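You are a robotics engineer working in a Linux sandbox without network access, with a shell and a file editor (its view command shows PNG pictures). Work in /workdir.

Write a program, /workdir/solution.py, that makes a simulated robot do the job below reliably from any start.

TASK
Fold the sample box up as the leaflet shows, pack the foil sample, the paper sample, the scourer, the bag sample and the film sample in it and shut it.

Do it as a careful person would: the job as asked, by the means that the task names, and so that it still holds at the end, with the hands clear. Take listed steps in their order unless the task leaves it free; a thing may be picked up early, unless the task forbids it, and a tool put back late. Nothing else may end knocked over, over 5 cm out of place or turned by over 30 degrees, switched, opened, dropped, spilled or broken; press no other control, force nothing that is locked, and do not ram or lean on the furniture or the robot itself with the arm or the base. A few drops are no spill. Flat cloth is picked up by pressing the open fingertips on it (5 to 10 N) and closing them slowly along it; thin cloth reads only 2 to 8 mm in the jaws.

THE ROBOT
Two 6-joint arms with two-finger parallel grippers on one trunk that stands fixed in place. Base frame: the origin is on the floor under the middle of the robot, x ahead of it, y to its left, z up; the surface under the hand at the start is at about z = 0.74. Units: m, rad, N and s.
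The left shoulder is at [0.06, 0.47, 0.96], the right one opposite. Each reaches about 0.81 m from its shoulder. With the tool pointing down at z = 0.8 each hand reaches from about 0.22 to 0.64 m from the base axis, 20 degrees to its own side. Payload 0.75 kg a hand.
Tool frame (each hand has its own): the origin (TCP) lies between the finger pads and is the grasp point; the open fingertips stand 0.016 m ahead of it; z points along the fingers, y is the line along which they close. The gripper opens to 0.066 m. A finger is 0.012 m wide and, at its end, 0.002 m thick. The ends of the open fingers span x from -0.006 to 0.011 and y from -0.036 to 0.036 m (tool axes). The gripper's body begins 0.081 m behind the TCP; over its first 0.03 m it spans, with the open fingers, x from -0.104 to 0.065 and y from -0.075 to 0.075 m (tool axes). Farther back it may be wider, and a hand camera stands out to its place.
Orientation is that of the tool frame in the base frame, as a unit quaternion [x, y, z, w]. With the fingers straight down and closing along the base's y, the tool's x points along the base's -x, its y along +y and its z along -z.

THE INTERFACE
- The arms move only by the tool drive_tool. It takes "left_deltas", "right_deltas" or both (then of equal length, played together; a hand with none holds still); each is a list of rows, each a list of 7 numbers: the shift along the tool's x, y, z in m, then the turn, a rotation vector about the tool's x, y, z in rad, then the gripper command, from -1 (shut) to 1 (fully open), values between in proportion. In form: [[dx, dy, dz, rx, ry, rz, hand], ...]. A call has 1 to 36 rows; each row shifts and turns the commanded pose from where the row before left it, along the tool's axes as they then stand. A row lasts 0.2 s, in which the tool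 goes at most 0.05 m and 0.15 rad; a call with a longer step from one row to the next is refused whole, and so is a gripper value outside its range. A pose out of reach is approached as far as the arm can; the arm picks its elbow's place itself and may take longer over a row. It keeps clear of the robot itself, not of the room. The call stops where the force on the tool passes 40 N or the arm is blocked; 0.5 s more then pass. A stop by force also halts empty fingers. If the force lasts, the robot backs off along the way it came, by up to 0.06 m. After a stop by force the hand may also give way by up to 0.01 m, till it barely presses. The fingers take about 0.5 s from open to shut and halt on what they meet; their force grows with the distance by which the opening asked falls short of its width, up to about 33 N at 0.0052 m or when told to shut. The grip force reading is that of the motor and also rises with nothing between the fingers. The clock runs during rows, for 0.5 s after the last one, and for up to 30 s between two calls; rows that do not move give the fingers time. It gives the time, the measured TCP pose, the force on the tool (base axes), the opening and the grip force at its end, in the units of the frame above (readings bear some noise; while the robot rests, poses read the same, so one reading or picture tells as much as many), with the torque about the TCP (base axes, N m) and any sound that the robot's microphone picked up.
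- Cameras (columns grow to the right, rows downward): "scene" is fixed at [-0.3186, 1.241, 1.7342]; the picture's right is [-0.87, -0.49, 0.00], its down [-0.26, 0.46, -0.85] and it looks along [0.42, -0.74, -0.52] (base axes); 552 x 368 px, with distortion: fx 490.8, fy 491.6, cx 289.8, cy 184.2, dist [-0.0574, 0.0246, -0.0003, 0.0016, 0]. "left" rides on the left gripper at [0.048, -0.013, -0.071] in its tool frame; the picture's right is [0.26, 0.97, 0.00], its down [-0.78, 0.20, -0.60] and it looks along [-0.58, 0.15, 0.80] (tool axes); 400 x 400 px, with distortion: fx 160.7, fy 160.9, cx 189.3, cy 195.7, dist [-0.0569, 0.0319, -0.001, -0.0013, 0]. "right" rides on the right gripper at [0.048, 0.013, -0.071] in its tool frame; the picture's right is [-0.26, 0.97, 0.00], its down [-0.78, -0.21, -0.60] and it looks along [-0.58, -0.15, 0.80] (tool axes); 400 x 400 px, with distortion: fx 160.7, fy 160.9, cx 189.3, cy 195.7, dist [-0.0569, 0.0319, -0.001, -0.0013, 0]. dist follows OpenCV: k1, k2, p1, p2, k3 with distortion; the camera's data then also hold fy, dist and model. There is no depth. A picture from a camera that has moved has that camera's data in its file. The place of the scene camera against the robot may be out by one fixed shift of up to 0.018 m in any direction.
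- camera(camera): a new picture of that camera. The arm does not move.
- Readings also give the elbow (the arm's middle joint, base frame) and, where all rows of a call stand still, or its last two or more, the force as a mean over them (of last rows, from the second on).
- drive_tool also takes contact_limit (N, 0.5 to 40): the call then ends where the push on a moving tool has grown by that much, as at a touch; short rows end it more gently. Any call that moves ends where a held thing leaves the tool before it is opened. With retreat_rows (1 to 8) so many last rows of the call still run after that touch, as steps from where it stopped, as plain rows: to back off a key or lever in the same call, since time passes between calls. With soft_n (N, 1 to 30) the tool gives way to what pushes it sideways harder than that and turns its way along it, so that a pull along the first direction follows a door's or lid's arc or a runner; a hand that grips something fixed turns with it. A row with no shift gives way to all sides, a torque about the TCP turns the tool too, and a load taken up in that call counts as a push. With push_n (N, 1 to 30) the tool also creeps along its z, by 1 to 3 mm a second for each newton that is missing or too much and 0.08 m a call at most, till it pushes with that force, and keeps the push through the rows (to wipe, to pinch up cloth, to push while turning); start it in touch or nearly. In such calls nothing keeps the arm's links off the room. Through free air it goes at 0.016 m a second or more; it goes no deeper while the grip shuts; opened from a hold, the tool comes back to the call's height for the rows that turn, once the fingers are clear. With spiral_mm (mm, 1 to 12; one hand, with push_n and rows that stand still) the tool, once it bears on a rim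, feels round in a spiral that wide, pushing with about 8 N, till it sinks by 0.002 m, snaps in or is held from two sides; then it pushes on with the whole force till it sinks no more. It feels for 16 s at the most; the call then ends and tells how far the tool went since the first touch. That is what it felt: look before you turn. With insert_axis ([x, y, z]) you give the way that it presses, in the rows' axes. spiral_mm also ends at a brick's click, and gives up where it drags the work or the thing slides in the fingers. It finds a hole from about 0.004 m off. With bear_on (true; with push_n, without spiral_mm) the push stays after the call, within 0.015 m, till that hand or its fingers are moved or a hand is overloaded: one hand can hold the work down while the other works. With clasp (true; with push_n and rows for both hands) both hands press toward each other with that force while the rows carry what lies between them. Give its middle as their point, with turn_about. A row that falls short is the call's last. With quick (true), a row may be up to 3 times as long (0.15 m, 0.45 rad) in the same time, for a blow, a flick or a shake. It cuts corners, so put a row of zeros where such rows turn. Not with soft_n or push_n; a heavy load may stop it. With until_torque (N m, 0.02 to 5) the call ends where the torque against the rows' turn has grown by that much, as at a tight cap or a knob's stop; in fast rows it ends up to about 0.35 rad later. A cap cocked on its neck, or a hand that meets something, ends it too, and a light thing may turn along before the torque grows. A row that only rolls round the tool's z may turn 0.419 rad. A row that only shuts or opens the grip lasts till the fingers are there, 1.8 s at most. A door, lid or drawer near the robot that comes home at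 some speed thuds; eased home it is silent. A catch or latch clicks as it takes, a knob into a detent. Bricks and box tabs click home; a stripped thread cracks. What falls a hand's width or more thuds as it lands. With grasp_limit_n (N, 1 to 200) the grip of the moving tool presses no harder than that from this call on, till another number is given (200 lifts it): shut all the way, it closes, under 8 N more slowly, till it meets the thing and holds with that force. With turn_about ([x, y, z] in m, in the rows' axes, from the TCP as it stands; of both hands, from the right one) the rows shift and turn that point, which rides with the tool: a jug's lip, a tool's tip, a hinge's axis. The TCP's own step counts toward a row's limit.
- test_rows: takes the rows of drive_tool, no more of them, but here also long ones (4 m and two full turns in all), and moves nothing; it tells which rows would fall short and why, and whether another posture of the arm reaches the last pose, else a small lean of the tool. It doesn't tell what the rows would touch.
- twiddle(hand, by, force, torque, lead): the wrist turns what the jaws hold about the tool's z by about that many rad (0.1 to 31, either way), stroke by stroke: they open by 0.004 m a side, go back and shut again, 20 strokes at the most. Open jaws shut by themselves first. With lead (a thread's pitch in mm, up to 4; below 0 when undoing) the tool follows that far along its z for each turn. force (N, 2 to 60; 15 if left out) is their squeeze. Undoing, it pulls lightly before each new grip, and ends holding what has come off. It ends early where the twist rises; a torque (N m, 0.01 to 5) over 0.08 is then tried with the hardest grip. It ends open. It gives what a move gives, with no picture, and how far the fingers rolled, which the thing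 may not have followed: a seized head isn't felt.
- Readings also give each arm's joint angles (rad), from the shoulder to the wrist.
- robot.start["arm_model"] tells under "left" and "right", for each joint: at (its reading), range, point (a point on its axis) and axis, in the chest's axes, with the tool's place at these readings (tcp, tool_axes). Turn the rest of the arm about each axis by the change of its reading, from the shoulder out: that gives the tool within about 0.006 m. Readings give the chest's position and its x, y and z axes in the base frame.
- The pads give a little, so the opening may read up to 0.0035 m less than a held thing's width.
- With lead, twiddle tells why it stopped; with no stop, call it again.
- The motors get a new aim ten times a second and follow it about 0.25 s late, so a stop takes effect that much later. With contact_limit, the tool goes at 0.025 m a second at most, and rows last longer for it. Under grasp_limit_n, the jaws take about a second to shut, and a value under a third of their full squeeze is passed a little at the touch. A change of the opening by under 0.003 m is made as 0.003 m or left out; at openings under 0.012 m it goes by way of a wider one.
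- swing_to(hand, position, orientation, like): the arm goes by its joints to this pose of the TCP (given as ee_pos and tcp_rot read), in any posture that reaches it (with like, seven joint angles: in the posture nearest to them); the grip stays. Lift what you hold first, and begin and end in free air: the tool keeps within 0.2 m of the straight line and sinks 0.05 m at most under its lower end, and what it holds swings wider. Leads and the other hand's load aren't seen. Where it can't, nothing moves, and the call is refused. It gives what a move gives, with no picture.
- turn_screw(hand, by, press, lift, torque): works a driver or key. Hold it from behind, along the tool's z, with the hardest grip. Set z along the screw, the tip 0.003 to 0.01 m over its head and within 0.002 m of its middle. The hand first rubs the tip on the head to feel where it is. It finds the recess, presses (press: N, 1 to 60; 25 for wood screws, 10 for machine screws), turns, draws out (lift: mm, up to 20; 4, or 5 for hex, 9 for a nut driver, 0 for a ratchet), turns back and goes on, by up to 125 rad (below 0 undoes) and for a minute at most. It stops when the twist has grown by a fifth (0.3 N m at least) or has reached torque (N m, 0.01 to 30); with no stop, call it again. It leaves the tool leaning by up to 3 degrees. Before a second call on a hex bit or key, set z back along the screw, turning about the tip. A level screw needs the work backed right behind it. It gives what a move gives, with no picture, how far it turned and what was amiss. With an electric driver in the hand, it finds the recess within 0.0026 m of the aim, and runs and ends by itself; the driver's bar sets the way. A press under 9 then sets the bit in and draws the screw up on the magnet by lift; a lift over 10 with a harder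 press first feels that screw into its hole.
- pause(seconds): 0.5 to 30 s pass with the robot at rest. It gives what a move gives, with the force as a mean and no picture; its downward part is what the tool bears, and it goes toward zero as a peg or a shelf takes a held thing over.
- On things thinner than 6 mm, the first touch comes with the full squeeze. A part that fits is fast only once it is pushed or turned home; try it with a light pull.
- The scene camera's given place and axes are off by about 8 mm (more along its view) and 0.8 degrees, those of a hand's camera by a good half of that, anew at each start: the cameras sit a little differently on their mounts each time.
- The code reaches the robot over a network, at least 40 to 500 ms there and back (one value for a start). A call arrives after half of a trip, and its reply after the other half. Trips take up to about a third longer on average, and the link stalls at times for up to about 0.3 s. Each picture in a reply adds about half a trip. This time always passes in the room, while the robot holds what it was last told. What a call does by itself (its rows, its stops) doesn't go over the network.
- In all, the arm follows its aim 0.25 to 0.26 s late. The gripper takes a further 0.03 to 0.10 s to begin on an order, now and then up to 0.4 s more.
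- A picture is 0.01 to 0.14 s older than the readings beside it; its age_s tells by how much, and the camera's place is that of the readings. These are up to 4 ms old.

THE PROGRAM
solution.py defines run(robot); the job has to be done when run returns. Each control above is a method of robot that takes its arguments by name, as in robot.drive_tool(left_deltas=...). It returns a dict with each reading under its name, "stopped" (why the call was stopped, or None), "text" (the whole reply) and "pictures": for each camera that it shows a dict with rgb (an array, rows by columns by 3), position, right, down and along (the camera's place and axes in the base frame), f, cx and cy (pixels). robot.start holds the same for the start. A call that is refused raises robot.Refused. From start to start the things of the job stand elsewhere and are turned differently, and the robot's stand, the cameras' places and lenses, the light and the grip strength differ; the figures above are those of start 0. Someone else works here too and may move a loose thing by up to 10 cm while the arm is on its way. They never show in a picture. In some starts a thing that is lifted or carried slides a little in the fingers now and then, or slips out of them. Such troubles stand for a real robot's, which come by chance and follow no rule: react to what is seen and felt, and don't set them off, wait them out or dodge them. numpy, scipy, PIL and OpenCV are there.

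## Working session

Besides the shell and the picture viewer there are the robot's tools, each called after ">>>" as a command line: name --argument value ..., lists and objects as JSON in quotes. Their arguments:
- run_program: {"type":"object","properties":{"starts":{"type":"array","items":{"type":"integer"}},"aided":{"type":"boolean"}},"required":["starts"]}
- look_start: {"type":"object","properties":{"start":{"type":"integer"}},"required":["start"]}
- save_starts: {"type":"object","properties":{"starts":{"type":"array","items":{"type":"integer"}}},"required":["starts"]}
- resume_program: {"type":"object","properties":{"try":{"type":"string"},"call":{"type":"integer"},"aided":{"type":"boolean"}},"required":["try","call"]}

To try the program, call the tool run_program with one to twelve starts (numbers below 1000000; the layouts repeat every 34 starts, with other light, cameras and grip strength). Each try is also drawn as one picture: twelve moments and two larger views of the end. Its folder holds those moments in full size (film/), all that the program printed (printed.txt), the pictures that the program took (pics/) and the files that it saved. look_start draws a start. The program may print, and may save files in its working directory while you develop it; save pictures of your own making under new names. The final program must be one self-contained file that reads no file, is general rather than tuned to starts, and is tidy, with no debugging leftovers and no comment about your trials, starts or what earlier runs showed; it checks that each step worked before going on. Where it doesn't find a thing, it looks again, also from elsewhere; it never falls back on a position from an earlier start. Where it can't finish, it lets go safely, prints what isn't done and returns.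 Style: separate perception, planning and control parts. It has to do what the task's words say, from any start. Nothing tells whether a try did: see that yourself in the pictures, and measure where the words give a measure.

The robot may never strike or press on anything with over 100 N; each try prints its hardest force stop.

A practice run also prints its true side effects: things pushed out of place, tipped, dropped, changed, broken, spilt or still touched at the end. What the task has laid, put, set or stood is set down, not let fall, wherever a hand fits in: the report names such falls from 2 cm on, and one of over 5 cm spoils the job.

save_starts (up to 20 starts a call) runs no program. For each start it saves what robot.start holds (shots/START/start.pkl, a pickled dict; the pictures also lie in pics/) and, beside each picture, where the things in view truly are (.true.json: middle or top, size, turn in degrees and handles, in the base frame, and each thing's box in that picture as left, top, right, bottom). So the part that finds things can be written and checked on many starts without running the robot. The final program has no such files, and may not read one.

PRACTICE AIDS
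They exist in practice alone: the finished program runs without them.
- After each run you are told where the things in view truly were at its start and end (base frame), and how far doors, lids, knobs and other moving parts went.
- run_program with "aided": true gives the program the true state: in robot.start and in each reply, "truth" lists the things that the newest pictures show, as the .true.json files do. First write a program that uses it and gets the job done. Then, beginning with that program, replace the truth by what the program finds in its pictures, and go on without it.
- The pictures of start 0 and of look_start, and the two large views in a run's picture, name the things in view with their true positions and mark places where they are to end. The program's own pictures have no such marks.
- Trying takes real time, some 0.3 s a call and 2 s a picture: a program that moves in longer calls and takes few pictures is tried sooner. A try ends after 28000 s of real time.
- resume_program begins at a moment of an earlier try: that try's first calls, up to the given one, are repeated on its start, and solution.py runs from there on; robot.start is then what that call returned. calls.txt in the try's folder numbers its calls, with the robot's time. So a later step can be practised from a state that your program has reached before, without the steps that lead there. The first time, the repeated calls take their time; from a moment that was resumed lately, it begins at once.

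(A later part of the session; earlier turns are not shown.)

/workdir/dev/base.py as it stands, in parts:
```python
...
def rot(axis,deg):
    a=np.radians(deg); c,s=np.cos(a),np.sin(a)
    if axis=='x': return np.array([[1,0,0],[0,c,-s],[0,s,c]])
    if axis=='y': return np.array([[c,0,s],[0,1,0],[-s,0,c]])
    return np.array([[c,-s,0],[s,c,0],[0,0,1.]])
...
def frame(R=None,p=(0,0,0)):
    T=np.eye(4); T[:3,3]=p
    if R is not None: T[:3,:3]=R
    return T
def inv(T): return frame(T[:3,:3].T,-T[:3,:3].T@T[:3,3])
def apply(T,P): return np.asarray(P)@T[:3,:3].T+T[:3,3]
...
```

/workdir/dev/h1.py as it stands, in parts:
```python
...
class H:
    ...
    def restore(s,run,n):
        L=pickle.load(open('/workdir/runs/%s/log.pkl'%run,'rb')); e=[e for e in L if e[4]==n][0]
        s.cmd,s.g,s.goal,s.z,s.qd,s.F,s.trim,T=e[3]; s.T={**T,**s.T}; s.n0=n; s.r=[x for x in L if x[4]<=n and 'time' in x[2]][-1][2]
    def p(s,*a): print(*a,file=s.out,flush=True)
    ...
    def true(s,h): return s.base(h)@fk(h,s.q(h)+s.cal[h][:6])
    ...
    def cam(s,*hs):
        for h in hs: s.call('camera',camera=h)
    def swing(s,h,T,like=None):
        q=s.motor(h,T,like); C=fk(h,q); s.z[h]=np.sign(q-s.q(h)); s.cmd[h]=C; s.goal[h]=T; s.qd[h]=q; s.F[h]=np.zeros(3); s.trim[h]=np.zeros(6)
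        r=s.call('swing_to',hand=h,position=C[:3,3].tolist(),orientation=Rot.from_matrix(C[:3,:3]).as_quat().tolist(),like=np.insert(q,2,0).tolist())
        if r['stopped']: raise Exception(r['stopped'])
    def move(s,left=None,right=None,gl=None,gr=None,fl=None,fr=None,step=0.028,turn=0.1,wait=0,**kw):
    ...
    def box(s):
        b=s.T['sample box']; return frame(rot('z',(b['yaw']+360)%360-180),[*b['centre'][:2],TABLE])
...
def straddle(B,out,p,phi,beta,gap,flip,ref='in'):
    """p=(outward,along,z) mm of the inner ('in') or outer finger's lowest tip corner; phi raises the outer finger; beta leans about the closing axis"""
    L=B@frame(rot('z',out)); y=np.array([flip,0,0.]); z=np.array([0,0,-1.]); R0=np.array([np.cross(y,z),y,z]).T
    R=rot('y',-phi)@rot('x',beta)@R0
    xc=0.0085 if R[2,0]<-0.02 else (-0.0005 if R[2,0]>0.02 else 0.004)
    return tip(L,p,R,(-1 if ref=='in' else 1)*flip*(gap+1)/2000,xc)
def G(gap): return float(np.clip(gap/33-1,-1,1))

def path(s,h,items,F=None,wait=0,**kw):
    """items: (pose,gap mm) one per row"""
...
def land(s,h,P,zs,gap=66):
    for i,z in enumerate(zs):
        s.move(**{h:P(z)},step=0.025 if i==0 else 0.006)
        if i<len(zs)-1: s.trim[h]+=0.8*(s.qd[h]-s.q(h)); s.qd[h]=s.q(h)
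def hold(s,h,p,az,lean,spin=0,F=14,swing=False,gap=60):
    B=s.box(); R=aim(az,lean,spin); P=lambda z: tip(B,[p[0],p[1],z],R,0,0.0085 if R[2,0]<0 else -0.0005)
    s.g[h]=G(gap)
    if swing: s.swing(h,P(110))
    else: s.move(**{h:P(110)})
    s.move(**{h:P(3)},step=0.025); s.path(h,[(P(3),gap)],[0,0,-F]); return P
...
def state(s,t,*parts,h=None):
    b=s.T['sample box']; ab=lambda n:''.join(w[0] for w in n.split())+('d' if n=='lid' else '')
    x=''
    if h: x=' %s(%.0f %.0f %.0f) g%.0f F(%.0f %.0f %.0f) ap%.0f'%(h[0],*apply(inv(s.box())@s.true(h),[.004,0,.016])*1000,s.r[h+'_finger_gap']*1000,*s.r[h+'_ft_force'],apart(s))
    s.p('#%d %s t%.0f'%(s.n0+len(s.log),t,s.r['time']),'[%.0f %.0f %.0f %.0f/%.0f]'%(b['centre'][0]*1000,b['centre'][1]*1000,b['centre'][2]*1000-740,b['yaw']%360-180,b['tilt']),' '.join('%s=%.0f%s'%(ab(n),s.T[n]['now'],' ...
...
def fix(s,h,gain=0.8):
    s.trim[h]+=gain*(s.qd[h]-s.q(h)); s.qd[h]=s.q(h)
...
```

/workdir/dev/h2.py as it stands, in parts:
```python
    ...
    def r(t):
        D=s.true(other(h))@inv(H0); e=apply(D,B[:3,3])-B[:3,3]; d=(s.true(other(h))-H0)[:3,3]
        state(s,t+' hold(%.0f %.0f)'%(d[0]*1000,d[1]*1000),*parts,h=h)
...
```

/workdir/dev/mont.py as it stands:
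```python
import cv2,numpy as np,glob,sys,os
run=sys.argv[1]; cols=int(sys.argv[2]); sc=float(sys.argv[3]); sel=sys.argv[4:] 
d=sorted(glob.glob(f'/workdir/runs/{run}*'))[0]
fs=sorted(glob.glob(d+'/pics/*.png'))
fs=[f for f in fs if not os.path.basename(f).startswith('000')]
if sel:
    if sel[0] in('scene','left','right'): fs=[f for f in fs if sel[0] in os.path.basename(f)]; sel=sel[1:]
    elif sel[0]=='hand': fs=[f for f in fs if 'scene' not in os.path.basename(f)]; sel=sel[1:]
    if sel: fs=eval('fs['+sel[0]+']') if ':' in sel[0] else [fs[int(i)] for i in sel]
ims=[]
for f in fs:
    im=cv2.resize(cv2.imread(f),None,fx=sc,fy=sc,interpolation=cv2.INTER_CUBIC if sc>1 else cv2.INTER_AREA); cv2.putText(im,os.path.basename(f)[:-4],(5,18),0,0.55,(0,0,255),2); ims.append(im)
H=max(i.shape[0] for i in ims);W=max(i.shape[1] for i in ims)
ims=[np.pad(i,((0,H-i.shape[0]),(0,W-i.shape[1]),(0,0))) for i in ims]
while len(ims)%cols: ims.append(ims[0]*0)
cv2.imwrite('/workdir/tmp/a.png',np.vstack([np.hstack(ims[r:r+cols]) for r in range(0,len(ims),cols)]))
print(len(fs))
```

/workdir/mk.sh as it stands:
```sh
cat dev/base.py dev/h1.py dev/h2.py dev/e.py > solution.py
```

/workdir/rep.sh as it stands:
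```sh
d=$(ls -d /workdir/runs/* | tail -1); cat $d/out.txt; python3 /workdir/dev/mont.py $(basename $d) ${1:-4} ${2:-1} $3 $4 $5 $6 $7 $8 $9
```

>>> resume_program --try "runs/048_start8" --call 124 --aided true

```text
start 8: the program ran to its end; ended at 270 s after 45 calls; force stops 0; side effects: trial box is still touched; picture: runs/049_start8/film.png
truly, at the start (base frame, m): sample box middle [0.435, 0.021, 0.741], turned -179.0 degrees; foil sample middle [0.352, 0.297, 0.751], turned -5.0 degrees; sample box inside top [0.435, 0.019, 0.743], turned -179.0 degrees; paper sample middle [0.37, 0.386, 0.751], turned -163.0 degrees; scourer middle [0.618, -0.522, 0.751], turned 153.0 degrees; bag sample middle [0.338, -0.469, 0.753], turned 20.0 degrees; film sample middle [0.549, -0.414, 0.753], turned 32.0 degrees; sample box lid flap middle [0.439, -0.315, 0.741], turned to 0.0 degrees (shut 90.0, open 0.0); sample box lid middle [0.437, -0.208, 0.741], turned to 0.0 degrees (shut 90.0, open 0.0); sample box left lid wing middle [0.563, -0.21, 0.741], turned to 0.0 degrees (shut 90.0, open 0.0); sample box right lid wing middle [0.311, -0.213, 0.741], turned to 0.0 degrees (shut 90.0, open 0.0); sample box right side middle [0.298, 0.019, 0.741], turned to 0.0 degrees (shut 90.0, open 0.0); sample box right front ear middle [0.297, 0.134, 0.741], turned to -0.0 degrees (shut 90.0, open 0.0); sample box back wall middle [0.436, -0.096, 0.741], turned to -0.0 degrees (shut 90.0, open 0.0); sample box front wall middle [0.433, 0.137, 0.741], turned to -0.0 degrees (shut 90.0, open 0.0); sample box right back ear middle [0.3, -0.096, 0.741], turned to 0.0 degrees (shut 90.0, open 0.0)
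truly, at the end (base frame, m): sample box middle [0.423, 0.039, 0.741], turned 177.0 degrees; foil sample middle [0.352, 0.297, 0.751], turned -5.0 degrees; sample box inside top [0.423, 0.037, 0.743], turned 177.0 degrees; paper sample middle [0.37, 0.386, 0.751], turned -163.0 degrees; scourer middle [0.618, -0.522, 0.751], turned 153.0 degrees; bag sample middle [0.338, -0.469, 0.753], turned 20.0 degrees; film sample middle [0.549, -0.414, 0.753], turned 32.0 degrees; sample box back wall middle [0.417, -0.078, 0.742], turned to 0.0 degrees (shut 90.0, open 0.0); sample box inner wall middle [0.432, 0.215, 0.75], turned to 4.2 degrees (shut 90.0, open 0.0); sample box wall top middle [0.43, 0.186, 0.742], turned to 11.2 degrees (shut 90.0, open 0.0); sample box left back ear middle [0.506, -0.057, 0.775], turned to 79.5 degrees (shut 90.0, open 0.0); sample box front wall middle [0.429, 0.155, 0.742], turned to 0.0 degrees (shut 90.0, open 0.0); sample box right back ear middle [0.326, -0.047, 0.778], turned to 80.5 degrees (shut 90.0, open 0.0); sample box left front ear middle [0.515, 0.126, 0.775], turned to 78.5 degrees (shut 90.0, open 0.0); sample box left side middle [0.539, 0.033, 0.768], turned to 75.8 degrees (shut 90.0, open 0.0); sample box right side middle [0.303, 0.045, 0.767], turned to 67.1 degrees (shut 90.0, open 0.0)
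truly, parts that move: sample box lid flap turns from 90 (shut) to 0 (open) degrees: 0 at the start, 0 to 0 on the way, 0 at the end; sample box lid turns from 90 (shut) to 0 (open) degrees: 0 at the start, 0 to 0 on the way, 0 at the end; sample box left lid wing turns from 90 (shut) to 0 (open) degrees: 0 at the start, 0 to 0 on the way, 0 at the end; sample box right lid wing turns from 90 (shut) to 0 (open) degrees: 0 at the start, 0 to 0 on the way, 0 at the end; sample box right side turns from 90 (shut) to 0 (open) degrees: 0 at the start, 0 to 138.3 on the way, 67.1 at the end; sample box right front ear turns from 90 (shut) to 0 (open) degrees: -0 at the start, -6.5 to 157.2 on the way, 81.2 at the end; sample box back wall turns from 90 (shut) to 0 (open) degrees: -0 at the start, -0 to -0 on the way, 0 at the end; sample box front wall turns from 90 (shut) to 0 (open) degrees: -0 at the start, -0.2 to 0.3 on the way, 0 at the end
```

```bash
cd /workdir; sh rep.sh 3 0.8 scene
```

```text
#134 down t212 [420 35 1 -3/0] rbe=-0 rs=70 r(-106 -130 13) g44 F(2 1 5) ap87
#135 90 t214 [420 35 1 -3/0] rbe=97 rs=77 r(-43 -88 9) g44 F(-13 -13 4) ap17
#136 110 t215 [420 35 1 -3/0] rbe=118 rs=76 r(-43 -72 11) g44 F(-12 -15 4) ap4
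#137 back t217 [420 35 1 -3/0] rbe=59 rs=72 r(-99 -139 11) g44 F(11 10 -8) ap90
#138 90 t219 [420 35 1 -3/0] rbe=101 rs=72 r(-97 -84 10) g56 F(-10 -14 4) ap50
#139 130 t220 [420 35 1 -3/0] rbe=132 rs=67 r(-107 -54 11) g66 F(-10 -14 4) ap43
#140 crimp t222 [420 35 1 -3/0] rbe=152 rs=85 r(-99 -46 13) g28 F(-11 -14 5) ap35
#142 off t225 [420 35 1 -3/0] rbe=81 rs=67 r(-98 -105 100) g66 F(-3 -2 -9) ap96
#146 done t229 [420 35 2 -3/0] rs=67 rfe=81 rbe=81
#156 64.0 | 15: g60.5/6 -0/10/9 F20 | 30: g58.9/5 -0/20/14 F22 | 33: g55.9/4 -0/22/14 F28 t247 [420 36 2 -3/0] fw=0 wt=5 iw=-1
#165 63.2 | 15: g59.4/6 -0/15/6 F21 | 30: g57.8/5 -0/23/13 F23 | 45: g55.9/8 -0/32/19 F23 t264 [420 37 2 -3/0] fw=-0 wt=11 iw=4
#169 held t270 [423 39 1 -3/0] fw=0 wt=11 iw=4
4
```

```bash
cd /workdir; cat > dev/e.py <<'E'

def exp(s):
    s.restore('049_start8',169); s.cam('scene'); h='left'
    P=['front wall','wall top','inner wall','left side','right side','left front ear','right front ear']
    B=s.box(); r=lambda t: state(s,t,*P,h=h); X=10
    Q=lambda y,z,phi=-33: straddle(B,90,[y,X,z],phi,0,66,1,'out')
    A=lambda y,z,phi=-20,g=66: straddle(B,90,[y,X,z],phi,0,g,1,'in')
    s.trim[h]*=0; s.g[h]=1
    s.move(left=Q(216,60)); land(s,h,lambda z:Q(216,z),(22,2)); r('down')
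    s.move(left=[Q(190,2),Q(185,14),Q(176,42)],step=0.008); r('45')
    s.move(left=[Q(153,74,-28),Q(108,93,-24)],step=0.015); r('107')
    fix(s,h,.6); s.move(left=[Q(75,92,-20),Q(52,76,-20)],step=0.015); r('157'); s.cam('scene','right')
    s.trim[h]*=0; s.move(left=[Q(90,105,-20),Q(160,115,-20),A(175,125),A(175,80)],step=0.025); r('off'); s.cam('scene','right')
    s.move(left=[A(130,80),A(100,86),A(72,80)],step=0.015); r('A1')
    fix(s,h,.6); s.move(left=[A(55,64,-15)],step=0.01); r('A2'); s.cam('scene','right')
    fix(s,h,.6); s.move(left=[A(50,45,-8)],step=0.008); r('A3')
    fix(s,h,.6); s.move(left=[A(52,30,0)],step=0.008); r('A4'); s.cam('scene','right')
    s.path(h,[(A(85.5-(g+1)/2,z,0,g),g) for g,z in ((56,26),(46,22),(36,20),(26,18))],wait=2,grasp_limit_n=15); r('close')
    s.path(h,[(A(85.5-(g+1)/2,z,0,g),0) for g,z in ((12,18),)],wait=5,grasp_limit_n=30); r('pinch'); s.p(s.r['text'][-600:])
    s.path(h,[(s.goal[h],40)],wait=3); r('open'); s.cam('scene','right')
E
sh mk.sh; python3 dev/dry.py 049_start8 169 | tail -3; grep -o 'ap[-0-9]*' tmp/dry/out.txt | tr '\n' ' '
```

```text
dry ok 24
ap189 ap139 ap67 ap10 ap195 ap89 ap70 ap53 ap36 ap37 ap37 ap37 
```

>>> resume_program --try "runs/049_start8" --call 169 --aided true

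```text
start 8: the program ran to its end; ended at 303 s after 25 calls; force stops 0; side effects: trial box is still touched; trial box inner is still touched; picture: runs/050_start8/film.png
truly, at the start (base frame, m): sample box middle [0.435, 0.021, 0.741], turned -179.0 degrees; foil sample middle [0.352, 0.297, 0.751], turned -5.0 degrees; sample box inside top [0.435, 0.019, 0.743], turned -179.0 degrees; paper sample middle [0.37, 0.386, 0.751], turned -163.0 degrees; scourer middle [0.618, -0.522, 0.751], turned 153.0 degrees; bag sample middle [0.338, -0.469, 0.753], turned 20.0 degrees; film sample middle [0.549, -0.414, 0.753], turned 32.0 degrees; sample box lid flap middle [0.439, -0.315, 0.741], turned to 0.0 degrees (shut 90.0, open 0.0); sample box lid middle [0.437, -0.208, 0.741], turned to 0.0 degrees (shut 90.0, open 0.0); sample box left lid wing middle [0.563, -0.21, 0.741], turned to 0.0 degrees (shut 90.0, open 0.0); sample box right lid wing middle [0.311, -0.213, 0.741], turned to 0.0 degrees (shut 90.0, open 0.0); sample box right side middle [0.298, 0.019, 0.741], turned to 0.0 degrees (shut 90.0, open 0.0); sample box right front ear middle [0.297, 0.134, 0.741], turned to -0.0 degrees (shut 90.0, open 0.0); sample box back wall middle [0.436, -0.096, 0.741], turned to -0.0 degrees (shut 90.0, open 0.0); sample box front wall middle [0.433, 0.137, 0.741], turned to -0.0 degrees (shut 90.0, open 0.0); sample box right back ear middle [0.3, -0.096, 0.741], turned to 0.0 degrees (shut 90.0, open 0.0)
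truly, at the end (base frame, m): sample box middle [0.424, 0.038, 0.741], turned 177.0 degrees; foil sample middle [0.354, 0.304, 0.751], turned -5.0 degrees; sample box inside top [0.424, 0.036, 0.743], turned 177.0 degrees; paper sample middle [0.37, 0.386, 0.751], turned -163.0 degrees; scourer middle [0.618, -0.522, 0.751], turned 153.0 degrees; bag sample middle [0.338, -0.469, 0.753], turned 20.0 degrees; film sample middle [0.549, -0.414, 0.753], turned 32.0 degrees; sample box inner wall middle [0.428, 0.119, 0.768], turned to 13.9 degrees (shut 90.0, open 0.0); sample box front wall middle [0.429, 0.133, 0.769], turned to 77.5 degrees (shut 90.0, open 0.0); sample box wall top middle [0.429, 0.136, 0.793], turned to 145.3 degrees (shut 90.0, open 0.0); sample box back wall middle [0.418, -0.079, 0.742], turned to 0.0 degrees (shut 90.0, open 0.0); sample box left back ear middle [0.514, -0.058, 0.779], turned to 79.5 degrees (shut 90.0, open 0.0); sample box right back ear middle [0.325, -0.048, 0.779], turned to 80.4 degrees (shut 90.0, open 0.0); sample box right front ear middle [0.315, 0.101, 0.77], turned to 161.5 degrees (shut 90.0, open 0.0); sample box left front ear middle [0.539, 0.09, 0.77], turned to 161.5 degrees (shut 90.0, open 0.0); sample box left side middle [0.545, 0.032, 0.767], turned to 64.6 degrees (shut 90.0, open 0.0)
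truly, parts that move: sample box lid flap turns from 90 (shut) to 0 (open) degrees: 0 at the start, 0 to 0 on the way, 0 at the end; sample box lid turns from 90 (shut) to 0 (open) degrees: 0 at the start, 0 to 0 on the way, 0 at the end; sample box left lid wing turns from 90 (shut) to 0 (open) degrees: 0 at the start, 0 to 0 on the way, 0 at the end; sample box right lid wing turns from 90 (shut) to 0 (open) degrees: 0 at the start, 0 to 0 on the way, 0 at the end; sample box right side turns from 90 (shut) to 0 (open) degrees: 0 at the start, 0 to 88.3 on the way, 67.9 at the end; sample box right front ear turns from 90 (shut) to 0 (open) degrees: -0 at the start, -0 to 172 on the way, 161.5 at the end; sample box back wall turns from 90 (shut) to 0 (open) degrees: -0 at the start, -0 to -0 on the way, 0 at the end; sample box front wall turns from 90 (shut) to 0 (open) degrees: -0 at the start, -0.2 to 106.1 on the way, 77.5 at the end
```

```bash
cd /workdir; sh rep.sh 4 0.75
```

```text
#173 down t276 [424 38 1 -3/0] fw=0 wt=11 iw=4 ls=76 rs=67 lfe=78? rfe=81 l(-10 184 28) g64 F(-9 2 15) ap186
#174 45 t279 [424 38 1 -3/0] fw=12 wt=20 iw=10 ls=76 rs=67? lfe=78 rfe=81 l(-13 150 56) g66 F(-2 2 -11) ap149
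#175 107 t281 [424 38 1 -3/0] fw=61 wt=25 iw=13 ls=75 rs=67? lfe=80 rfe=81 l(-12 81 105) g66 F(-14 13 1) ap74
#176 157 t283 [424 38 1 -3/0] fw=96 wt=32 iw=16 ls=74 rs=67? lfe=115 rfe=112 l(-10 20 94) g66 F(-13 14 8) ap12
#179 off t287 [424 38 1 -3/0] fw=48 wt=14 iw=6 ls=73 rs=69 lfe=117? rfe=81 l(-10 207 69) g66 F(2 -2 5) ap194
#182 A1 t290 [424 38 1 -3/0] fw=93 wt=14? iw=8 ls=73 rs=69 lfe=98 rfe=99 l(-10 107 69) g65 F(-12 10 5) ap93
#183 A2 t292 [424 38 1 -3/0] fw=101 wt=14? iw=16 ls=70 rs=68 lfe=133 rfe=129 l(-10 87 60) g66 F(-14 12 7) ap69
#186 A3 t294 [424 38 1 -3/0] fw=106 wt=63 iw=16 ls=68 rs=68? lfe=158 rfe=158 l(-10 79 49) g66 F(-13 12 14) ap55
#187 A4 t296 [424 38 1 -3/0] fw=106 wt=110 iw=14 ls=65 rs=68? lfe=172 rfe=172 l(-11 82 31) g66 F(-11 8 8) ap35
#190 close t298 [424 38 1 -3/0] fw=81 wt=143 iw=14 ls=65 rs=68? lfe=164 rfe=164 l(-12 82 15) g32 F(-1 -2 8) ap32
#191 pinch t300 [424 38 1 -3/0] fw=78 wt=145 iw=14 ls=65 rs=68? lfe=162 rfe=162 l(-13 82 14) g26 F(-4 2 8) ap32
.737, 0.0, 1.435, 0.072, 0.937, 0.792]
left_elbow: [0.2401, 0.3031, 1.1419]
right_ee_pos: [0.4326, -0.0299, 0.7627]
right_tcp_rot: [0.739, 0.623, 0.157, -0.201]
right_ft_force: [-3.6, 0.0, 18.8]
right_mean force: [-3.9, -0.1, 18.9]
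right_ft_torque: [0.16, -0.57, -0.14]
right_finger_gap: 0.0038
right_grasp_force: 0.2
right_joint angles: [0.737, 0.853, 0.0, 1.346, 0.634, 0.695, 2.033]
right_elbow: [0.256, -0.2922, 1.1121]
left joints allow a turn about the tool's z of: [3.84, -2.269]
chest position: [-0.0002, -0.0001, 0.9599]
chest axes: [[1.0, 0.0, 0.0004], [0.0, 1.0, 0.0], [-0.0004, 0.0, 1.0]]
#192 open t302 [424 38 1 -3/0] fw=78 wt=145 iw=14 ls=65 rs=68? lfe=162 rfe=162 l(-14 86 10) g40 F(3 -3 6) ap34
11
```

View /workdir/tmp/a.png

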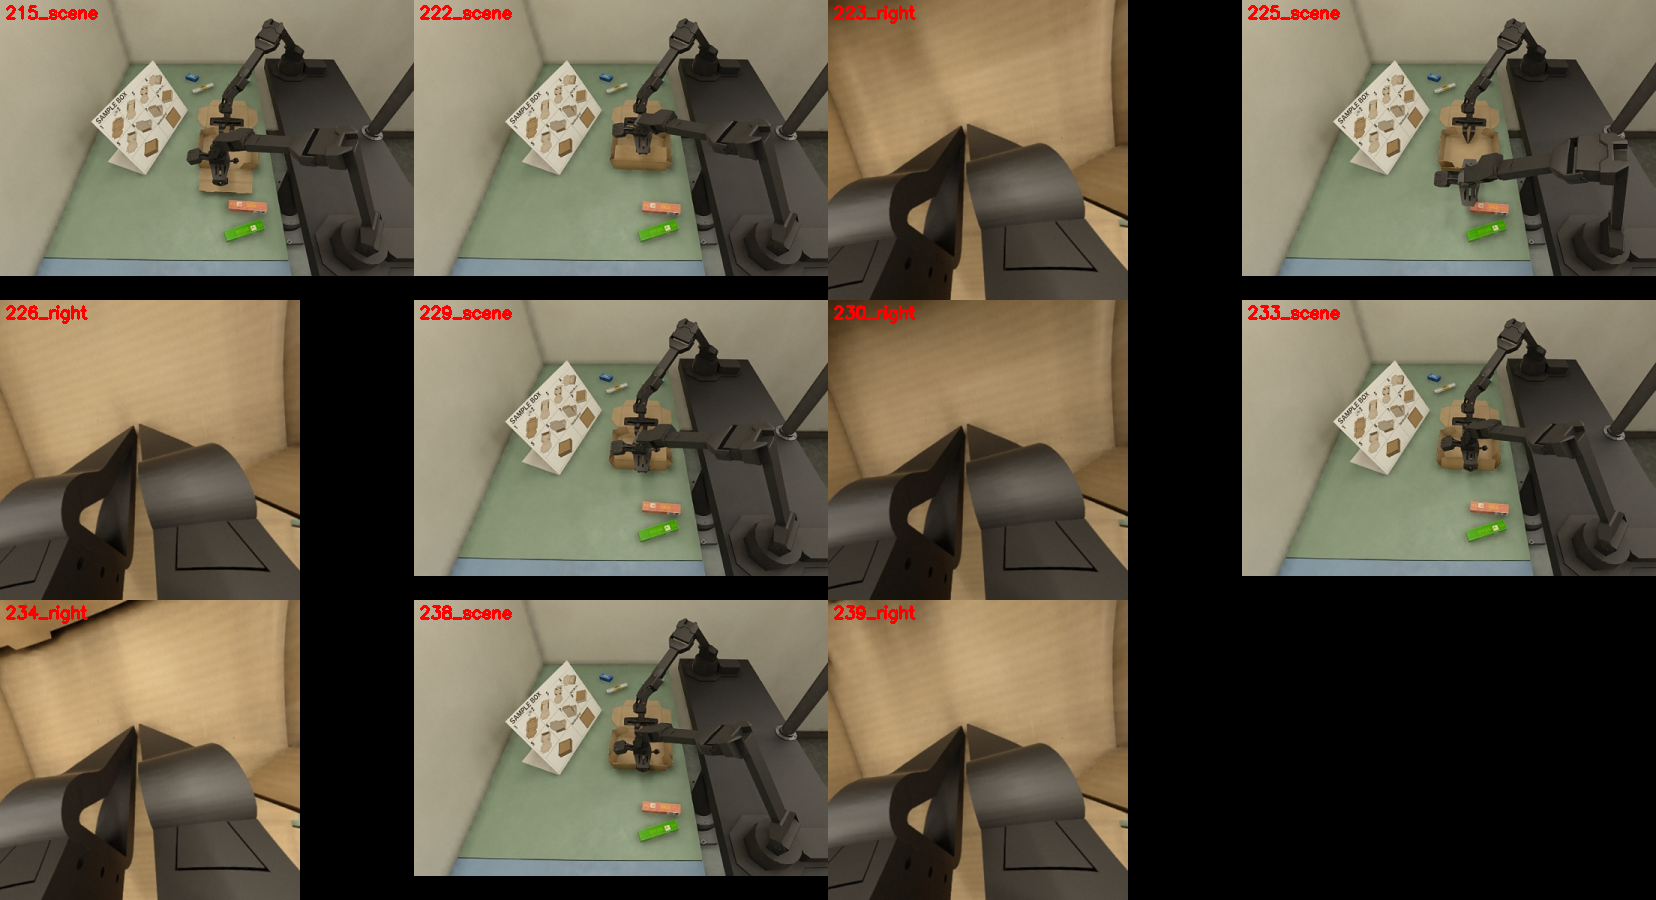

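```bash
cd /workdir; cat > dev/e.py <<'E'

def exp(s):
    s.restore('049_start8',169); s.cam('scene'); h='left'
    P=['front wall','wall top','inner wall','left side','right side','left front ear','right front ear']
    B=s.box(); r=lambda t: state(s,t,*P,h=h); X=10
    Q=lambda y,z,phi=-33,g=66: straddle(B,90,[y,X,z],phi,0,g,1,'out')
    s.trim[h]*=0; s.g[h]=1
    s.move(left=Q(216,60)); land(s,h,lambda z:Q(216,z),(22,2))
    s.move(left=[Q(190,2),Q(185,14),Q(176,42),Q(158,68,-28)],step=0.01); r('up')
    s.move(left=[Q(185,45,-15),Q(197,28,5)],step=0.012); fix(s,h); r('back')
    s.move(left=[Q(190,30,5),Q(180,40,5)],step=0.006); r('50')
    s.move(left=[Q(164,48,5),Q(146,52,5)],step=0.008); r('90')
    fix(s,h,.6); s.move(left=[Q(131,50,0),Q(116,41,0)],step=0.008); r('135')
    fix(s,h,.6); s.move(left=[Q(105,26,0)],step=0.008); r('160')
    fix(s,h,.6); s.move(left=[Q(102,15,0)],step=0.008); r('175'); s.cam('scene')
    s.trim[h]*=0; s.move(left=[Q(108,40,0),Q(125,70,0),Q(160,95,-10)],step=0.02); r('off'); s.cam('scene')
E
sh mk.sh; python3 dev/dry.py 049_start8 169 | tail -3; grep -o 'ap[-0-9]*' tmp/dry/out.txt | tr '\n' ' '
```

```text
dry ok 20
ap116 ap101 ap90 ap57 ap37 ap22 ap17 ap108 
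```

>>> resume_program --try "runs/049_start8" --call 169 --aided true

```text
start 8: the program ran to its end; ended at 294 s after 14 calls; force stops 0; side effects: trial box is still touched; picture: runs/051_start8/film.png
truly, at the start (base frame, m): sample box middle [0.435, 0.021, 0.741], turned -179.0 degrees; foil sample middle [0.352, 0.297, 0.751], turned -5.0 degrees; sample box inside top [0.435, 0.019, 0.743], turned -179.0 degrees; paper sample middle [0.37, 0.386, 0.751], turned -163.0 degrees; scourer middle [0.618, -0.522, 0.751], turned 153.0 degrees; bag sample middle [0.338, -0.469, 0.753], turned 20.0 degrees; film sample middle [0.549, -0.414, 0.753], turned 32.0 degrees; sample box lid flap middle [0.439, -0.315, 0.741], turned to 0.0 degrees (shut 90.0, open 0.0); sample box lid middle [0.437, -0.208, 0.741], turned to 0.0 degrees (shut 90.0, open 0.0); sample box left lid wing middle [0.563, -0.21, 0.741], turned to 0.0 degrees (shut 90.0, open 0.0); sample box right lid wing middle [0.311, -0.213, 0.741], turned to 0.0 degrees (shut 90.0, open 0.0); sample box right side middle [0.298, 0.019, 0.741], turned to 0.0 degrees (shut 90.0, open 0.0); sample box right front ear middle [0.297, 0.134, 0.741], turned to -0.0 degrees (shut 90.0, open 0.0); sample box back wall middle [0.436, -0.096, 0.741], turned to -0.0 degrees (shut 90.0, open 0.0); sample box front wall middle [0.433, 0.137, 0.741], turned to -0.0 degrees (shut 90.0, open 0.0); sample box right back ear middle [0.3, -0.096, 0.741], turned to 0.0 degrees (shut 90.0, open 0.0)
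truly, at the end (base frame, m): sample box middle [0.424, 0.037, 0.741], turned 177.0 degrees; foil sample middle [0.353, 0.304, 0.751], turned -5.0 degrees; sample box inside top [0.424, 0.036, 0.743], turned 177.0 degrees; paper sample middle [0.37, 0.386, 0.751], turned -163.0 degrees; scourer middle [0.618, -0.522, 0.751], turned 153.0 degrees; film sample middle [0.549, -0.414, 0.753], turned 32.0 degrees; sample box back wall middle [0.418, -0.079, 0.741], turned to 0.0 degrees (shut 90.0, open 0.0); sample box inner wall middle [0.432, 0.178, 0.784], turned to 7.1 degrees (shut 90.0, open 0.0); sample box left back ear middle [0.507, -0.058, 0.775], turned to 79.5 degrees (shut 90.0, open 0.0); sample box wall top middle [0.432, 0.181, 0.754], turned to 78.6 degrees (shut 90.0, open 0.0); sample box right back ear middle [0.327, -0.048, 0.778], turned to 80.5 degrees (shut 90.0, open 0.0); sample box front wall middle [0.431, 0.154, 0.746], turned to 9.4 degrees (shut 90.0, open 0.0); sample box right front ear middle [0.336, 0.132, 0.778], turned to 81.4 degrees (shut 90.0, open 0.0); sample box left side middle [0.54, 0.031, 0.768], turned to 75.7 degrees (shut 90.0, open 0.0); sample box left front ear middle [0.517, 0.124, 0.775], turned to 78.9 degrees (shut 90.0, open 0.0); sample box right side middle [0.305, 0.044, 0.767], turned to 67.1 degrees (shut 90.0, open 0.0)
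truly, parts that move: sample box lid flap turns from 90 (shut) to 0 (open) degrees: 0 at the start, 0 to 0 on the way, 0 at the end; sample box lid turns from 90 (shut) to 0 (open) degrees: 0 at the start, 0 to 0 on the way, 0 at the end; sample box left lid wing turns from 90 (shut) to 0 (open) degrees: 0 at the start, 0 to 0 on the way, 0 at the end; sample box right lid wing turns from 90 (shut) to 0 (open) degrees: 0 at the start, 0 to 0 on the way, 0 at the end; sample box right side turns from 90 (shut) to 0 (open) degrees: 0 at the start, 0 to 67.1 on the way, 67.1 at the end; sample box right front ear turns from 90 (shut) to 0 (open) degrees: -0 at the start, -0 to 99.3 on the way, 81.4 at the end; sample box back wall turns from 90 (shut) to 0 (open) degrees: -0 at the start, -0 to -0 on the way, 0 at the end; sample box front wall turns from 90 (shut) to 0 (open) degrees: -0 at the start, -0 to 25.9 on the way, 9.4 at the end
```

```bash
cd /workdir; sh rep.sh 4 0.75
```

```text
#174 up t279 [424 38 1 -3/0] fw=26 wt=24 iw=12 ls=76 rs=67? lfe=78 rfe=81 l(-13 132 79) g66 F(-2 2 -12) ap127
#175 back t282 [424 38 1 -3/0] fw=9 wt=14 iw=6 ls=76 rs=67? lfe=78 rfe=81 l(-13 164 25) g66 F(-13 11 2) ap105
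#176 50 t284 [424 38 1 -3/0] fw=9 wt=22 iw=12 ls=76 rs=67? lfe=78 rfe=81 l(-11 155 36) g66 F(-5 10 -5) ap95
#177 90 t286 [424 38 1 -3/0] fw=17 wt=47 iw=19 ls=76 rs=67? lfe=78 rfe=81 l(-8 118 50) g66 F(-13 17 3) ap63
#178 135 t288 [424 37 1 -3/0] fw=14 wt=100 iw=17 ls=76 rs=67? lfe=78 rfe=81 l(-9 89 41) g66 F(-13 17 4) ap41
#179 160 t289 [424 37 1 -3/0] fw=12 wt=135 iw=16 ls=76 rs=67? lfe=95 rfe=95 l(-10 75 27) g66 F(-12 17 7) ap25
#180 175 t290 [424 37 1 -3/0] fw=5 wt=149 iw=15 ls=76 rs=67? lfe=101 rfe=99 l(-10 71 16) g66 F(-12 17 10) ap20
#182 off t293 [424 37 1 -3/0] fw=9 wt=79 iw=7 ls=76 rs=67 lfe=79 rfe=81 l(-10 128 100) g66 F(16 -12 -4) ap108
3
```

```bash
cd /workdir; cat >> dev/h2.py <<'E'
def roll(s,h='left',X=10,start=True):
    P=['front wall','wall top','inner wall','left side','right side','left front ear','right front ear']
    B=s.box(); r=lambda t: state(s,t,*P,h=h)
    Q=lambda y,z,phi=-40,g=66: (straddle(B,90,[y,X,z],phi,0,g,1,'out'),g)
    f=np.radians(s.T['front wall']['now']); s.trim[h]*=0; s.g[h]=1
    W=lambda a,r=45: (89+r*np.cos(a)+2*np.sin(a),max(2,1.5+r*np.sin(a)-2*np.cos(a)))
    y0=89+58*np.cos(f)+12; z0=max(2,W(f)[1]-4)
    s.move(left=[Q(y0+25,110)[0],Q(y0+25,40)[0]]); land(s,h,lambda z:Q(y0,z)[0],(z0+10,z0)); r('down')
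    s.move(left=[Q(W(f)[0]+3,z0)[0]]+[Q(*W(a))[0] for a in np.radians([20,32,45,58,70]) if a>f],step=0.008); r('70')
    fix(s,h,.8); s.move(left=[Q(*W(np.radians(80)))[0],Q(*W(np.radians(86)))[0]],step=0.006); r('86')
    fix(s,h,.6); s.move(left=[Q(93,45)[0]],step=0.006); r('88'); s.cam('scene')
    s.path(h,[Q(93,45,p,g) for p,g in ((-35,60),(-30,56),(-24,53),(-18,53),(-12,53))]); r('A1')
    fix(s,h,.6); s.path(h,[Q(93,z,p,g) for z,p,g in ((44,-6,53),(42,0,53),(36,0,53),(30,0,50))]); r('A2')
    fix(s,h,.6); s.path(h,[Q(92,z,0,g) for z,g in ((26,44),(24,38),(22,32),(20,26))],wait=2,grasp_limit_n=20); r('A3')
    s.path(h,[(Q(91,18,0,12)[0],0)],wait=5,grasp_limit_n=33); r('pinch'); s.p([l for l in s.r['text'].split('\n') if not l.startswith(('left','right','chest'))])
    s.path(h,[(s.goal[h],40)],wait=3); r('open'); s.cam('scene')
E
cat > dev/e.py <<'E'

def exp(s):
    s.restore('051_start8',182); s.cam('scene'); roll(s)
E
sh mk.sh; python3 dev/dry.py 051_start8 182 | tail -3; grep -o 'ap[-0-9]*' tmp/dry/out.txt | tr '\n' ' '
```

```text
dry ok 18
ap145 ap76 ap75 ap63 ap49 ap21 ap32 ap37 ap37 
```

>>> resume_program --try "runs/051_start8" --call 182 --aided true

```text
start 8: the program ran to its end; ended at 310 s after 13 calls; force stops 1, the hardest at 40 N; side effects: trial box inner is still touched; picture: runs/052_start8/film.png
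truly, at the start (base frame, m): sample box middle [0.435, 0.021, 0.741], turned -179.0 degrees; foil sample middle [0.352, 0.297, 0.751], turned -5.0 degrees; sample box inside top [0.435, 0.019, 0.743], turned -179.0 degrees; paper sample middle [0.37, 0.386, 0.751], turned -163.0 degrees; scourer middle [0.618, -0.522, 0.751], turned 153.0 degrees; bag sample middle [0.338, -0.469, 0.753], turned 20.0 degrees; film sample middle [0.549, -0.414, 0.753], turned 32.0 degrees; sample box lid flap middle [0.439, -0.315, 0.741], turned to 0.0 degrees (shut 90.0, open 0.0); sample box lid middle [0.437, -0.208, 0.741], turned to 0.0 degrees (shut 90.0, open 0.0); sample box left lid wing middle [0.563, -0.21, 0.741], turned to 0.0 degrees (shut 90.0, open 0.0); sample box right lid wing middle [0.311, -0.213, 0.741], turned to 0.0 degrees (shut 90.0, open 0.0); sample box right side middle [0.298, 0.019, 0.741], turned to 0.0 degrees (shut 90.0, open 0.0); sample box right front ear middle [0.297, 0.134, 0.741], turned to -0.0 degrees (shut 90.0, open 0.0); sample box back wall middle [0.436, -0.096, 0.741], turned to -0.0 degrees (shut 90.0, open 0.0); sample box front wall middle [0.433, 0.137, 0.741], turned to -0.0 degrees (shut 90.0, open 0.0); sample box right back ear middle [0.3, -0.096, 0.741], turned to 0.0 degrees (shut 90.0, open 0.0)
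truly, at the end (base frame, m): sample box middle [0.425, 0.036, 0.741], turned 177.0 degrees; foil sample middle [0.353, 0.304, 0.751], turned -5.0 degrees; sample box inside top [0.425, 0.035, 0.743], turned 177.0 degrees; paper sample middle [0.37, 0.386, 0.751], turned -163.0 degrees; scourer middle [0.618, -0.522, 0.751], turned 153.0 degrees; film sample middle [0.549, -0.414, 0.753], turned 32.0 degrees; sample box inner wall middle [0.428, 0.088, 0.803], turned to 12.8 degrees (shut 90.0, open 0.0); sample box wall top middle [0.429, 0.118, 0.798], turned to 64.2 degrees (shut 90.0, open 0.0); sample box back wall middle [0.419, -0.08, 0.742], turned to 0.1 degrees (shut 90.0, open 0.0); sample box front wall middle [0.429, 0.123, 0.769], turned to 94.2 degrees (shut 90.0, open 0.0); sample box left back ear middle [0.505, -0.059, 0.773], turned to 79.5 degrees (shut 90.0, open 0.0); sample box right back ear middle [0.333, -0.049, 0.775], turned to 80.4 degrees (shut 90.0, open 0.0); sample box right front ear middle [0.334, 0.107, 0.773], turned to 132.5 degrees (shut 90.0, open 0.0); sample box left side middle [0.538, 0.03, 0.769], turned to 80.7 degrees (shut 90.0, open 0.0); sample box right side middle [0.309, 0.043, 0.768], turned to 75.9 degrees (shut 90.0, open 0.0); sample box lid middle [0.413, -0.192, 0.742], turned to -0.1 degrees (shut 90.0, open 0.0)
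truly, parts that move: sample box lid flap turns from 90 (shut) to 0 (open) degrees: 0 at the start, 0 to 0 on the way, 0 at the end; sample box lid turns from 90 (shut) to 0 (open) degrees: 0 at the start, -0.1 to 0 on the way, -0.1 at the end; sample box left lid wing turns from 90 (shut) to 0 (open) degrees: 0 at the start, 0 to 0 on the way, 0 at the end; sample box right lid wing turns from 90 (shut) to 0 (open) degrees: 0 at the start, 0 to 0 on the way, 0 at the end; sample box right side turns from 90 (shut) to 0 (open) degrees: 0 at the start, 0 to 75.9 on the way, 75.9 at the end; sample box right front ear turns from 90 (shut) to 0 (open) degrees: -0 at the start, -0 to 132.5 on the way, 132.5 at the end; sample box back wall turns from 90 (shut) to 0 (open) degrees: -0 at the start, -0 to 0.1 on the way, 0.1 at the end; sample box front wall turns from 90 (shut) to 0 (open) degrees: -0 at the start, -0 to 94.5 on the way, 94.2 at the end
```

```bash
cd /workdir; sh rep.sh 4 0.75
```

```text
#186 down t299 [424 37 1 -3/0] fw=9 wt=79 iw=7 ls=76 rs=67 lfe=79 rfe=81 l(-9 132 24) g66 F(-12 6 8) ap141
#187 70 t303 [425 37 1 -3/0] fw=58 wt=78 iw=7 ls=76 rs=67 lfe=79 rfe=81 l(-9 87 58) g66 F(-2 7 -10) ap89
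#188 86 t304 [425 37 2 -3/0] fw=78 wt=68 iw=6 ls=75 rs=67 lfe=94 rfe=101 l(-10 72 65) g66 F(-11 12 2) ap74
#189 88 t305 [424 37 1 -3/0] fw=82 wt=65 iw=6 ls=75 rs=67 lfe=100 rfe=107 l(-9 69 67) g66 F(-8 13 1) ap70
#191 A1 t308 [424 37 1 -3/0] fw=94 wt=64 iw=9 ls=80 rs=74 lfe=100? rfe=107? l(-10 59 63) g54 F(-13 13 7) ap44
STOP stopped in row 4 (left hand): the force on the tool passed its limit at 40 N (the readings are from after the stop); the commanded pose is now the measured one []
EXC force
5
```

```bash
cd /workdir; cat >> dev/h2.py <<'E'
def lift(s,h,out,hinge,w,along,flip,parts,lim=8,press=22,clear=3,top=30,swing=True,phi0=-2.8,a=None):
    B=s.box(); a=67-clear-w if a is None else a; s.trim[h]*=0; g0=a+w+clear-1; g=a+w-14
    def P(z,phi,gap=a+w): return straddle(B,out,[hinge-a,along,z],phi,0,gap,flip)
    s.g[h]=G(g0)
    if swing: s.swing(h,P(100,phi0,g0))
    land(s,h,lambda z:P(z,phi0,g0),(20,9,3))
    s.path(h,[(P(3,phi0,g0),g0)],[0,0,-press])
    ya=lambda: apply(inv(s.box()@frame(rot('z',out)))@s.true(h),[0.004,-flip*(s.r[h+'_finger_gap']+.002)/2,.016])[0]*1000-hinge
    log=['A%.1f'%ya()]
    s.path(h,[(P(3,phi0),g)],wait=4,grasp_limit_n=lim*.65)
    for i in range(2):
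        if s.r[h+'_grasp_force']<2.5: s.path(h,[(P(3,phi0),g)],wait=2)
    log+=['g%.1f/%.0f A%.1f'%(s.r[h+'_finger_gap']*1000,s.r[h+'_grasp_force'],ya())]
    for ps in ((-1,1,3,5,7.5,10,12.5,15),np.arange(18,min(top,30)+.1,3),np.arange(33,top+.1,3)):
        if not len(ps): continue
        s.path(h,[(P(3+2*np.sin(np.radians(max(p,0))),p),g) for p in ps],np.array([0,0,-press]),grasp_limit_n=lim); last=ps[-1]
        log.append('%g: g%.1f/%.0f A%.1f %s F%.0f'%(ps[-1],s.r[h+'_finger_gap']*1000,s.r[h+'_grasp_force'],ya(),'/'.join('%.0f'%s.T[n]['now'] for n in parts),np.linalg.norm(s.r[h+'_ft_force'])))
        if s.r[h+'_finger_gap']*1000<g+2: break
    s.path(h,[(P(6,last),g),(P(10,last),g),(P(14,last),66),(P(20,last),66),(P(30,last),66)],[0,0,0]); s.move(**{h:P(60,0)}); state(s,' | '.join(log),*parts)
E
cat > dev/e.py <<'E'

def exp(s):
    s.restore('049_start8',146); s.cam('scene'); h='left'
    P=['front wall','wall top','inner wall']
    for i in range(3):
        lift(s,'left',90,151,52.7,-20,1,P,top=27,swing=i==0,a=3.5)
        if s.T[P[2]]['now']>13: break
    hold(s,'right',(10,-55),90,28,spin=180,swing=True,F=20,gap=4)
    state(s,'held',*P)
E
sh mk.sh; python3 dev/dry.py 049_start8 146 | tail -3; grep -o 'ap[-0-9]*' tmp/dry/out.txt | tr '\n' ' '
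```

```text
dry ok 50
```

>>> resume_program --try "runs/049_start8" --call 146 --aided true

```text
start 8: the program ran to its end; ended at 284 s after 32 calls; force stops 0; side effects: trial box is still touched; picture: runs/053_start8/film.png
truly, at the start (base frame, m): sample box middle [0.435, 0.021, 0.741], turned -179.0 degrees; foil sample middle [0.352, 0.297, 0.751], turned -5.0 degrees; sample box inside top [0.435, 0.019, 0.743], turned -179.0 degrees; paper sample middle [0.37, 0.386, 0.751], turned -163.0 degrees; scourer middle [0.618, -0.522, 0.751], turned 153.0 degrees; bag sample middle [0.338, -0.469, 0.753], turned 20.0 degrees; film sample middle [0.549, -0.414, 0.753], turned 32.0 degrees; sample box lid flap middle [0.439, -0.315, 0.741], turned to 0.0 degrees (shut 90.0, open 0.0); sample box lid middle [0.437, -0.208, 0.741], turned to 0.0 degrees (shut 90.0, open 0.0); sample box left lid wing middle [0.563, -0.21, 0.741], turned to 0.0 degrees (shut 90.0, open 0.0); sample box right lid wing middle [0.311, -0.213, 0.741], turned to 0.0 degrees (shut 90.0, open 0.0); sample box right side middle [0.298, 0.019, 0.741], turned to 0.0 degrees (shut 90.0, open 0.0); sample box right front ear middle [0.297, 0.134, 0.741], turned to -0.0 degrees (shut 90.0, open 0.0); sample box back wall middle [0.436, -0.096, 0.741], turned to -0.0 degrees (shut 90.0, open 0.0); sample box front wall middle [0.433, 0.137, 0.741], turned to -0.0 degrees (shut 90.0, open 0.0); sample box right back ear middle [0.3, -0.096, 0.741], turned to 0.0 degrees (shut 90.0, open 0.0)
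truly, at the end (base frame, m): sample box middle [0.426, 0.036, 0.741], turned 177.0 degrees; foil sample middle [0.352, 0.297, 0.751], turned -5.0 degrees; sample box inside top [0.426, 0.034, 0.743], turned 177.0 degrees; paper sample middle [0.37, 0.386, 0.751], turned -163.0 degrees; scourer middle [0.618, -0.522, 0.751], turned 153.0 degrees; bag sample middle [0.338, -0.469, 0.753], turned 20.0 degrees; film sample middle [0.549, -0.414, 0.753], turned 32.0 degrees; sample box back wall middle [0.42, -0.081, 0.742], turned to 0.0 degrees (shut 90.0, open 0.0); sample box inner wall middle [0.434, 0.213, 0.745], turned to 8.5 degrees (shut 90.0, open 0.0); sample box wall top middle [0.433, 0.183, 0.742], turned to -0.3 degrees (shut 90.0, open 0.0); sample box left back ear middle [0.509, -0.059, 0.775], turned to 79.5 degrees (shut 90.0, open 0.0); sample box front wall middle [0.431, 0.152, 0.742], turned to 0.1 degrees (shut 90.0, open 0.0); sample box right back ear middle [0.329, -0.05, 0.778], turned to 80.4 degrees (shut 90.0, open 0.0); sample box left front ear middle [0.518, 0.123, 0.775], turned to 78.5 degrees (shut 90.0, open 0.0); sample box left side middle [0.541, 0.03, 0.768], turned to 75.8 degrees (shut 90.0, open 0.0); sample box right side middle [0.306, 0.042, 0.767], turned to 67.1 degrees (shut 90.0, open 0.0)
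truly, parts that move: sample box lid flap turns from 90 (shut) to 0 (open) degrees: 0 at the start, 0 to 0 on the way, 0 at the end; sample box lid turns from 90 (shut) to 0 (open) degrees: 0 at the start, 0 to 0 on the way, 0 at the end; sample box left lid wing turns from 90 (shut) to 0 (open) degrees: 0 at the start, 0 to 0 on the way, 0 at the end; sample box right lid wing turns from 90 (shut) to 0 (open) degrees: 0 at the start, 0 to 0 on the way, 0 at the end; sample box right side turns from 90 (shut) to 0 (open) degrees: 0 at the start, 0 to 88.3 on the way, 67.1 at the end; sample box right front ear turns from 90 (shut) to 0 (open) degrees: -0 at the start, -0 to 81.4 on the way, 81.2 at the end; sample box back wall turns from 90 (shut) to 0 (open) degrees: -0 at the start, -0 to -0 on the way, 0 at the end; sample box front wall turns from 90 (shut) to 0 (open) degrees: -0 at the start, -0 to 0.4 on the way, 0.1 at the end
```

```bash
cd /workdir; sh rep.sh 4 0.75
```

```text
#157 A-4.4 | g54.5/5 A-4.7 | 15: g54.0/8 A-4.3 -0/6/11 F20 | 27: g53.7/6 A-5.3 -0/10/20 F22 t247 [419 33 2 -3/0] fw=-0 wt=0 iw=3
#166 A-2.6 | g52.4/6 A-3.1 | 15: g51.8/8 A-2.6 -0/4/16 F19 | 27: g51.6/7 A-3.1 -0/8/25 F23 t263 [419 33 2 -3/0] fw=0 wt=-0 iw=7
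#175 A-5.3 | g54.3/7 A-5.3 | 15: g53.7/6 A-5.0 -0/5/19 F19 | 27: g53.2/7 A-5.7 -0/10/27 F21 t278 [418 33 2 -3/0] fw=0 wt=-0 iw=8
#178 held t284 [426 36 1 -3/0] fw=0 wt=-0 iw=8
2
```

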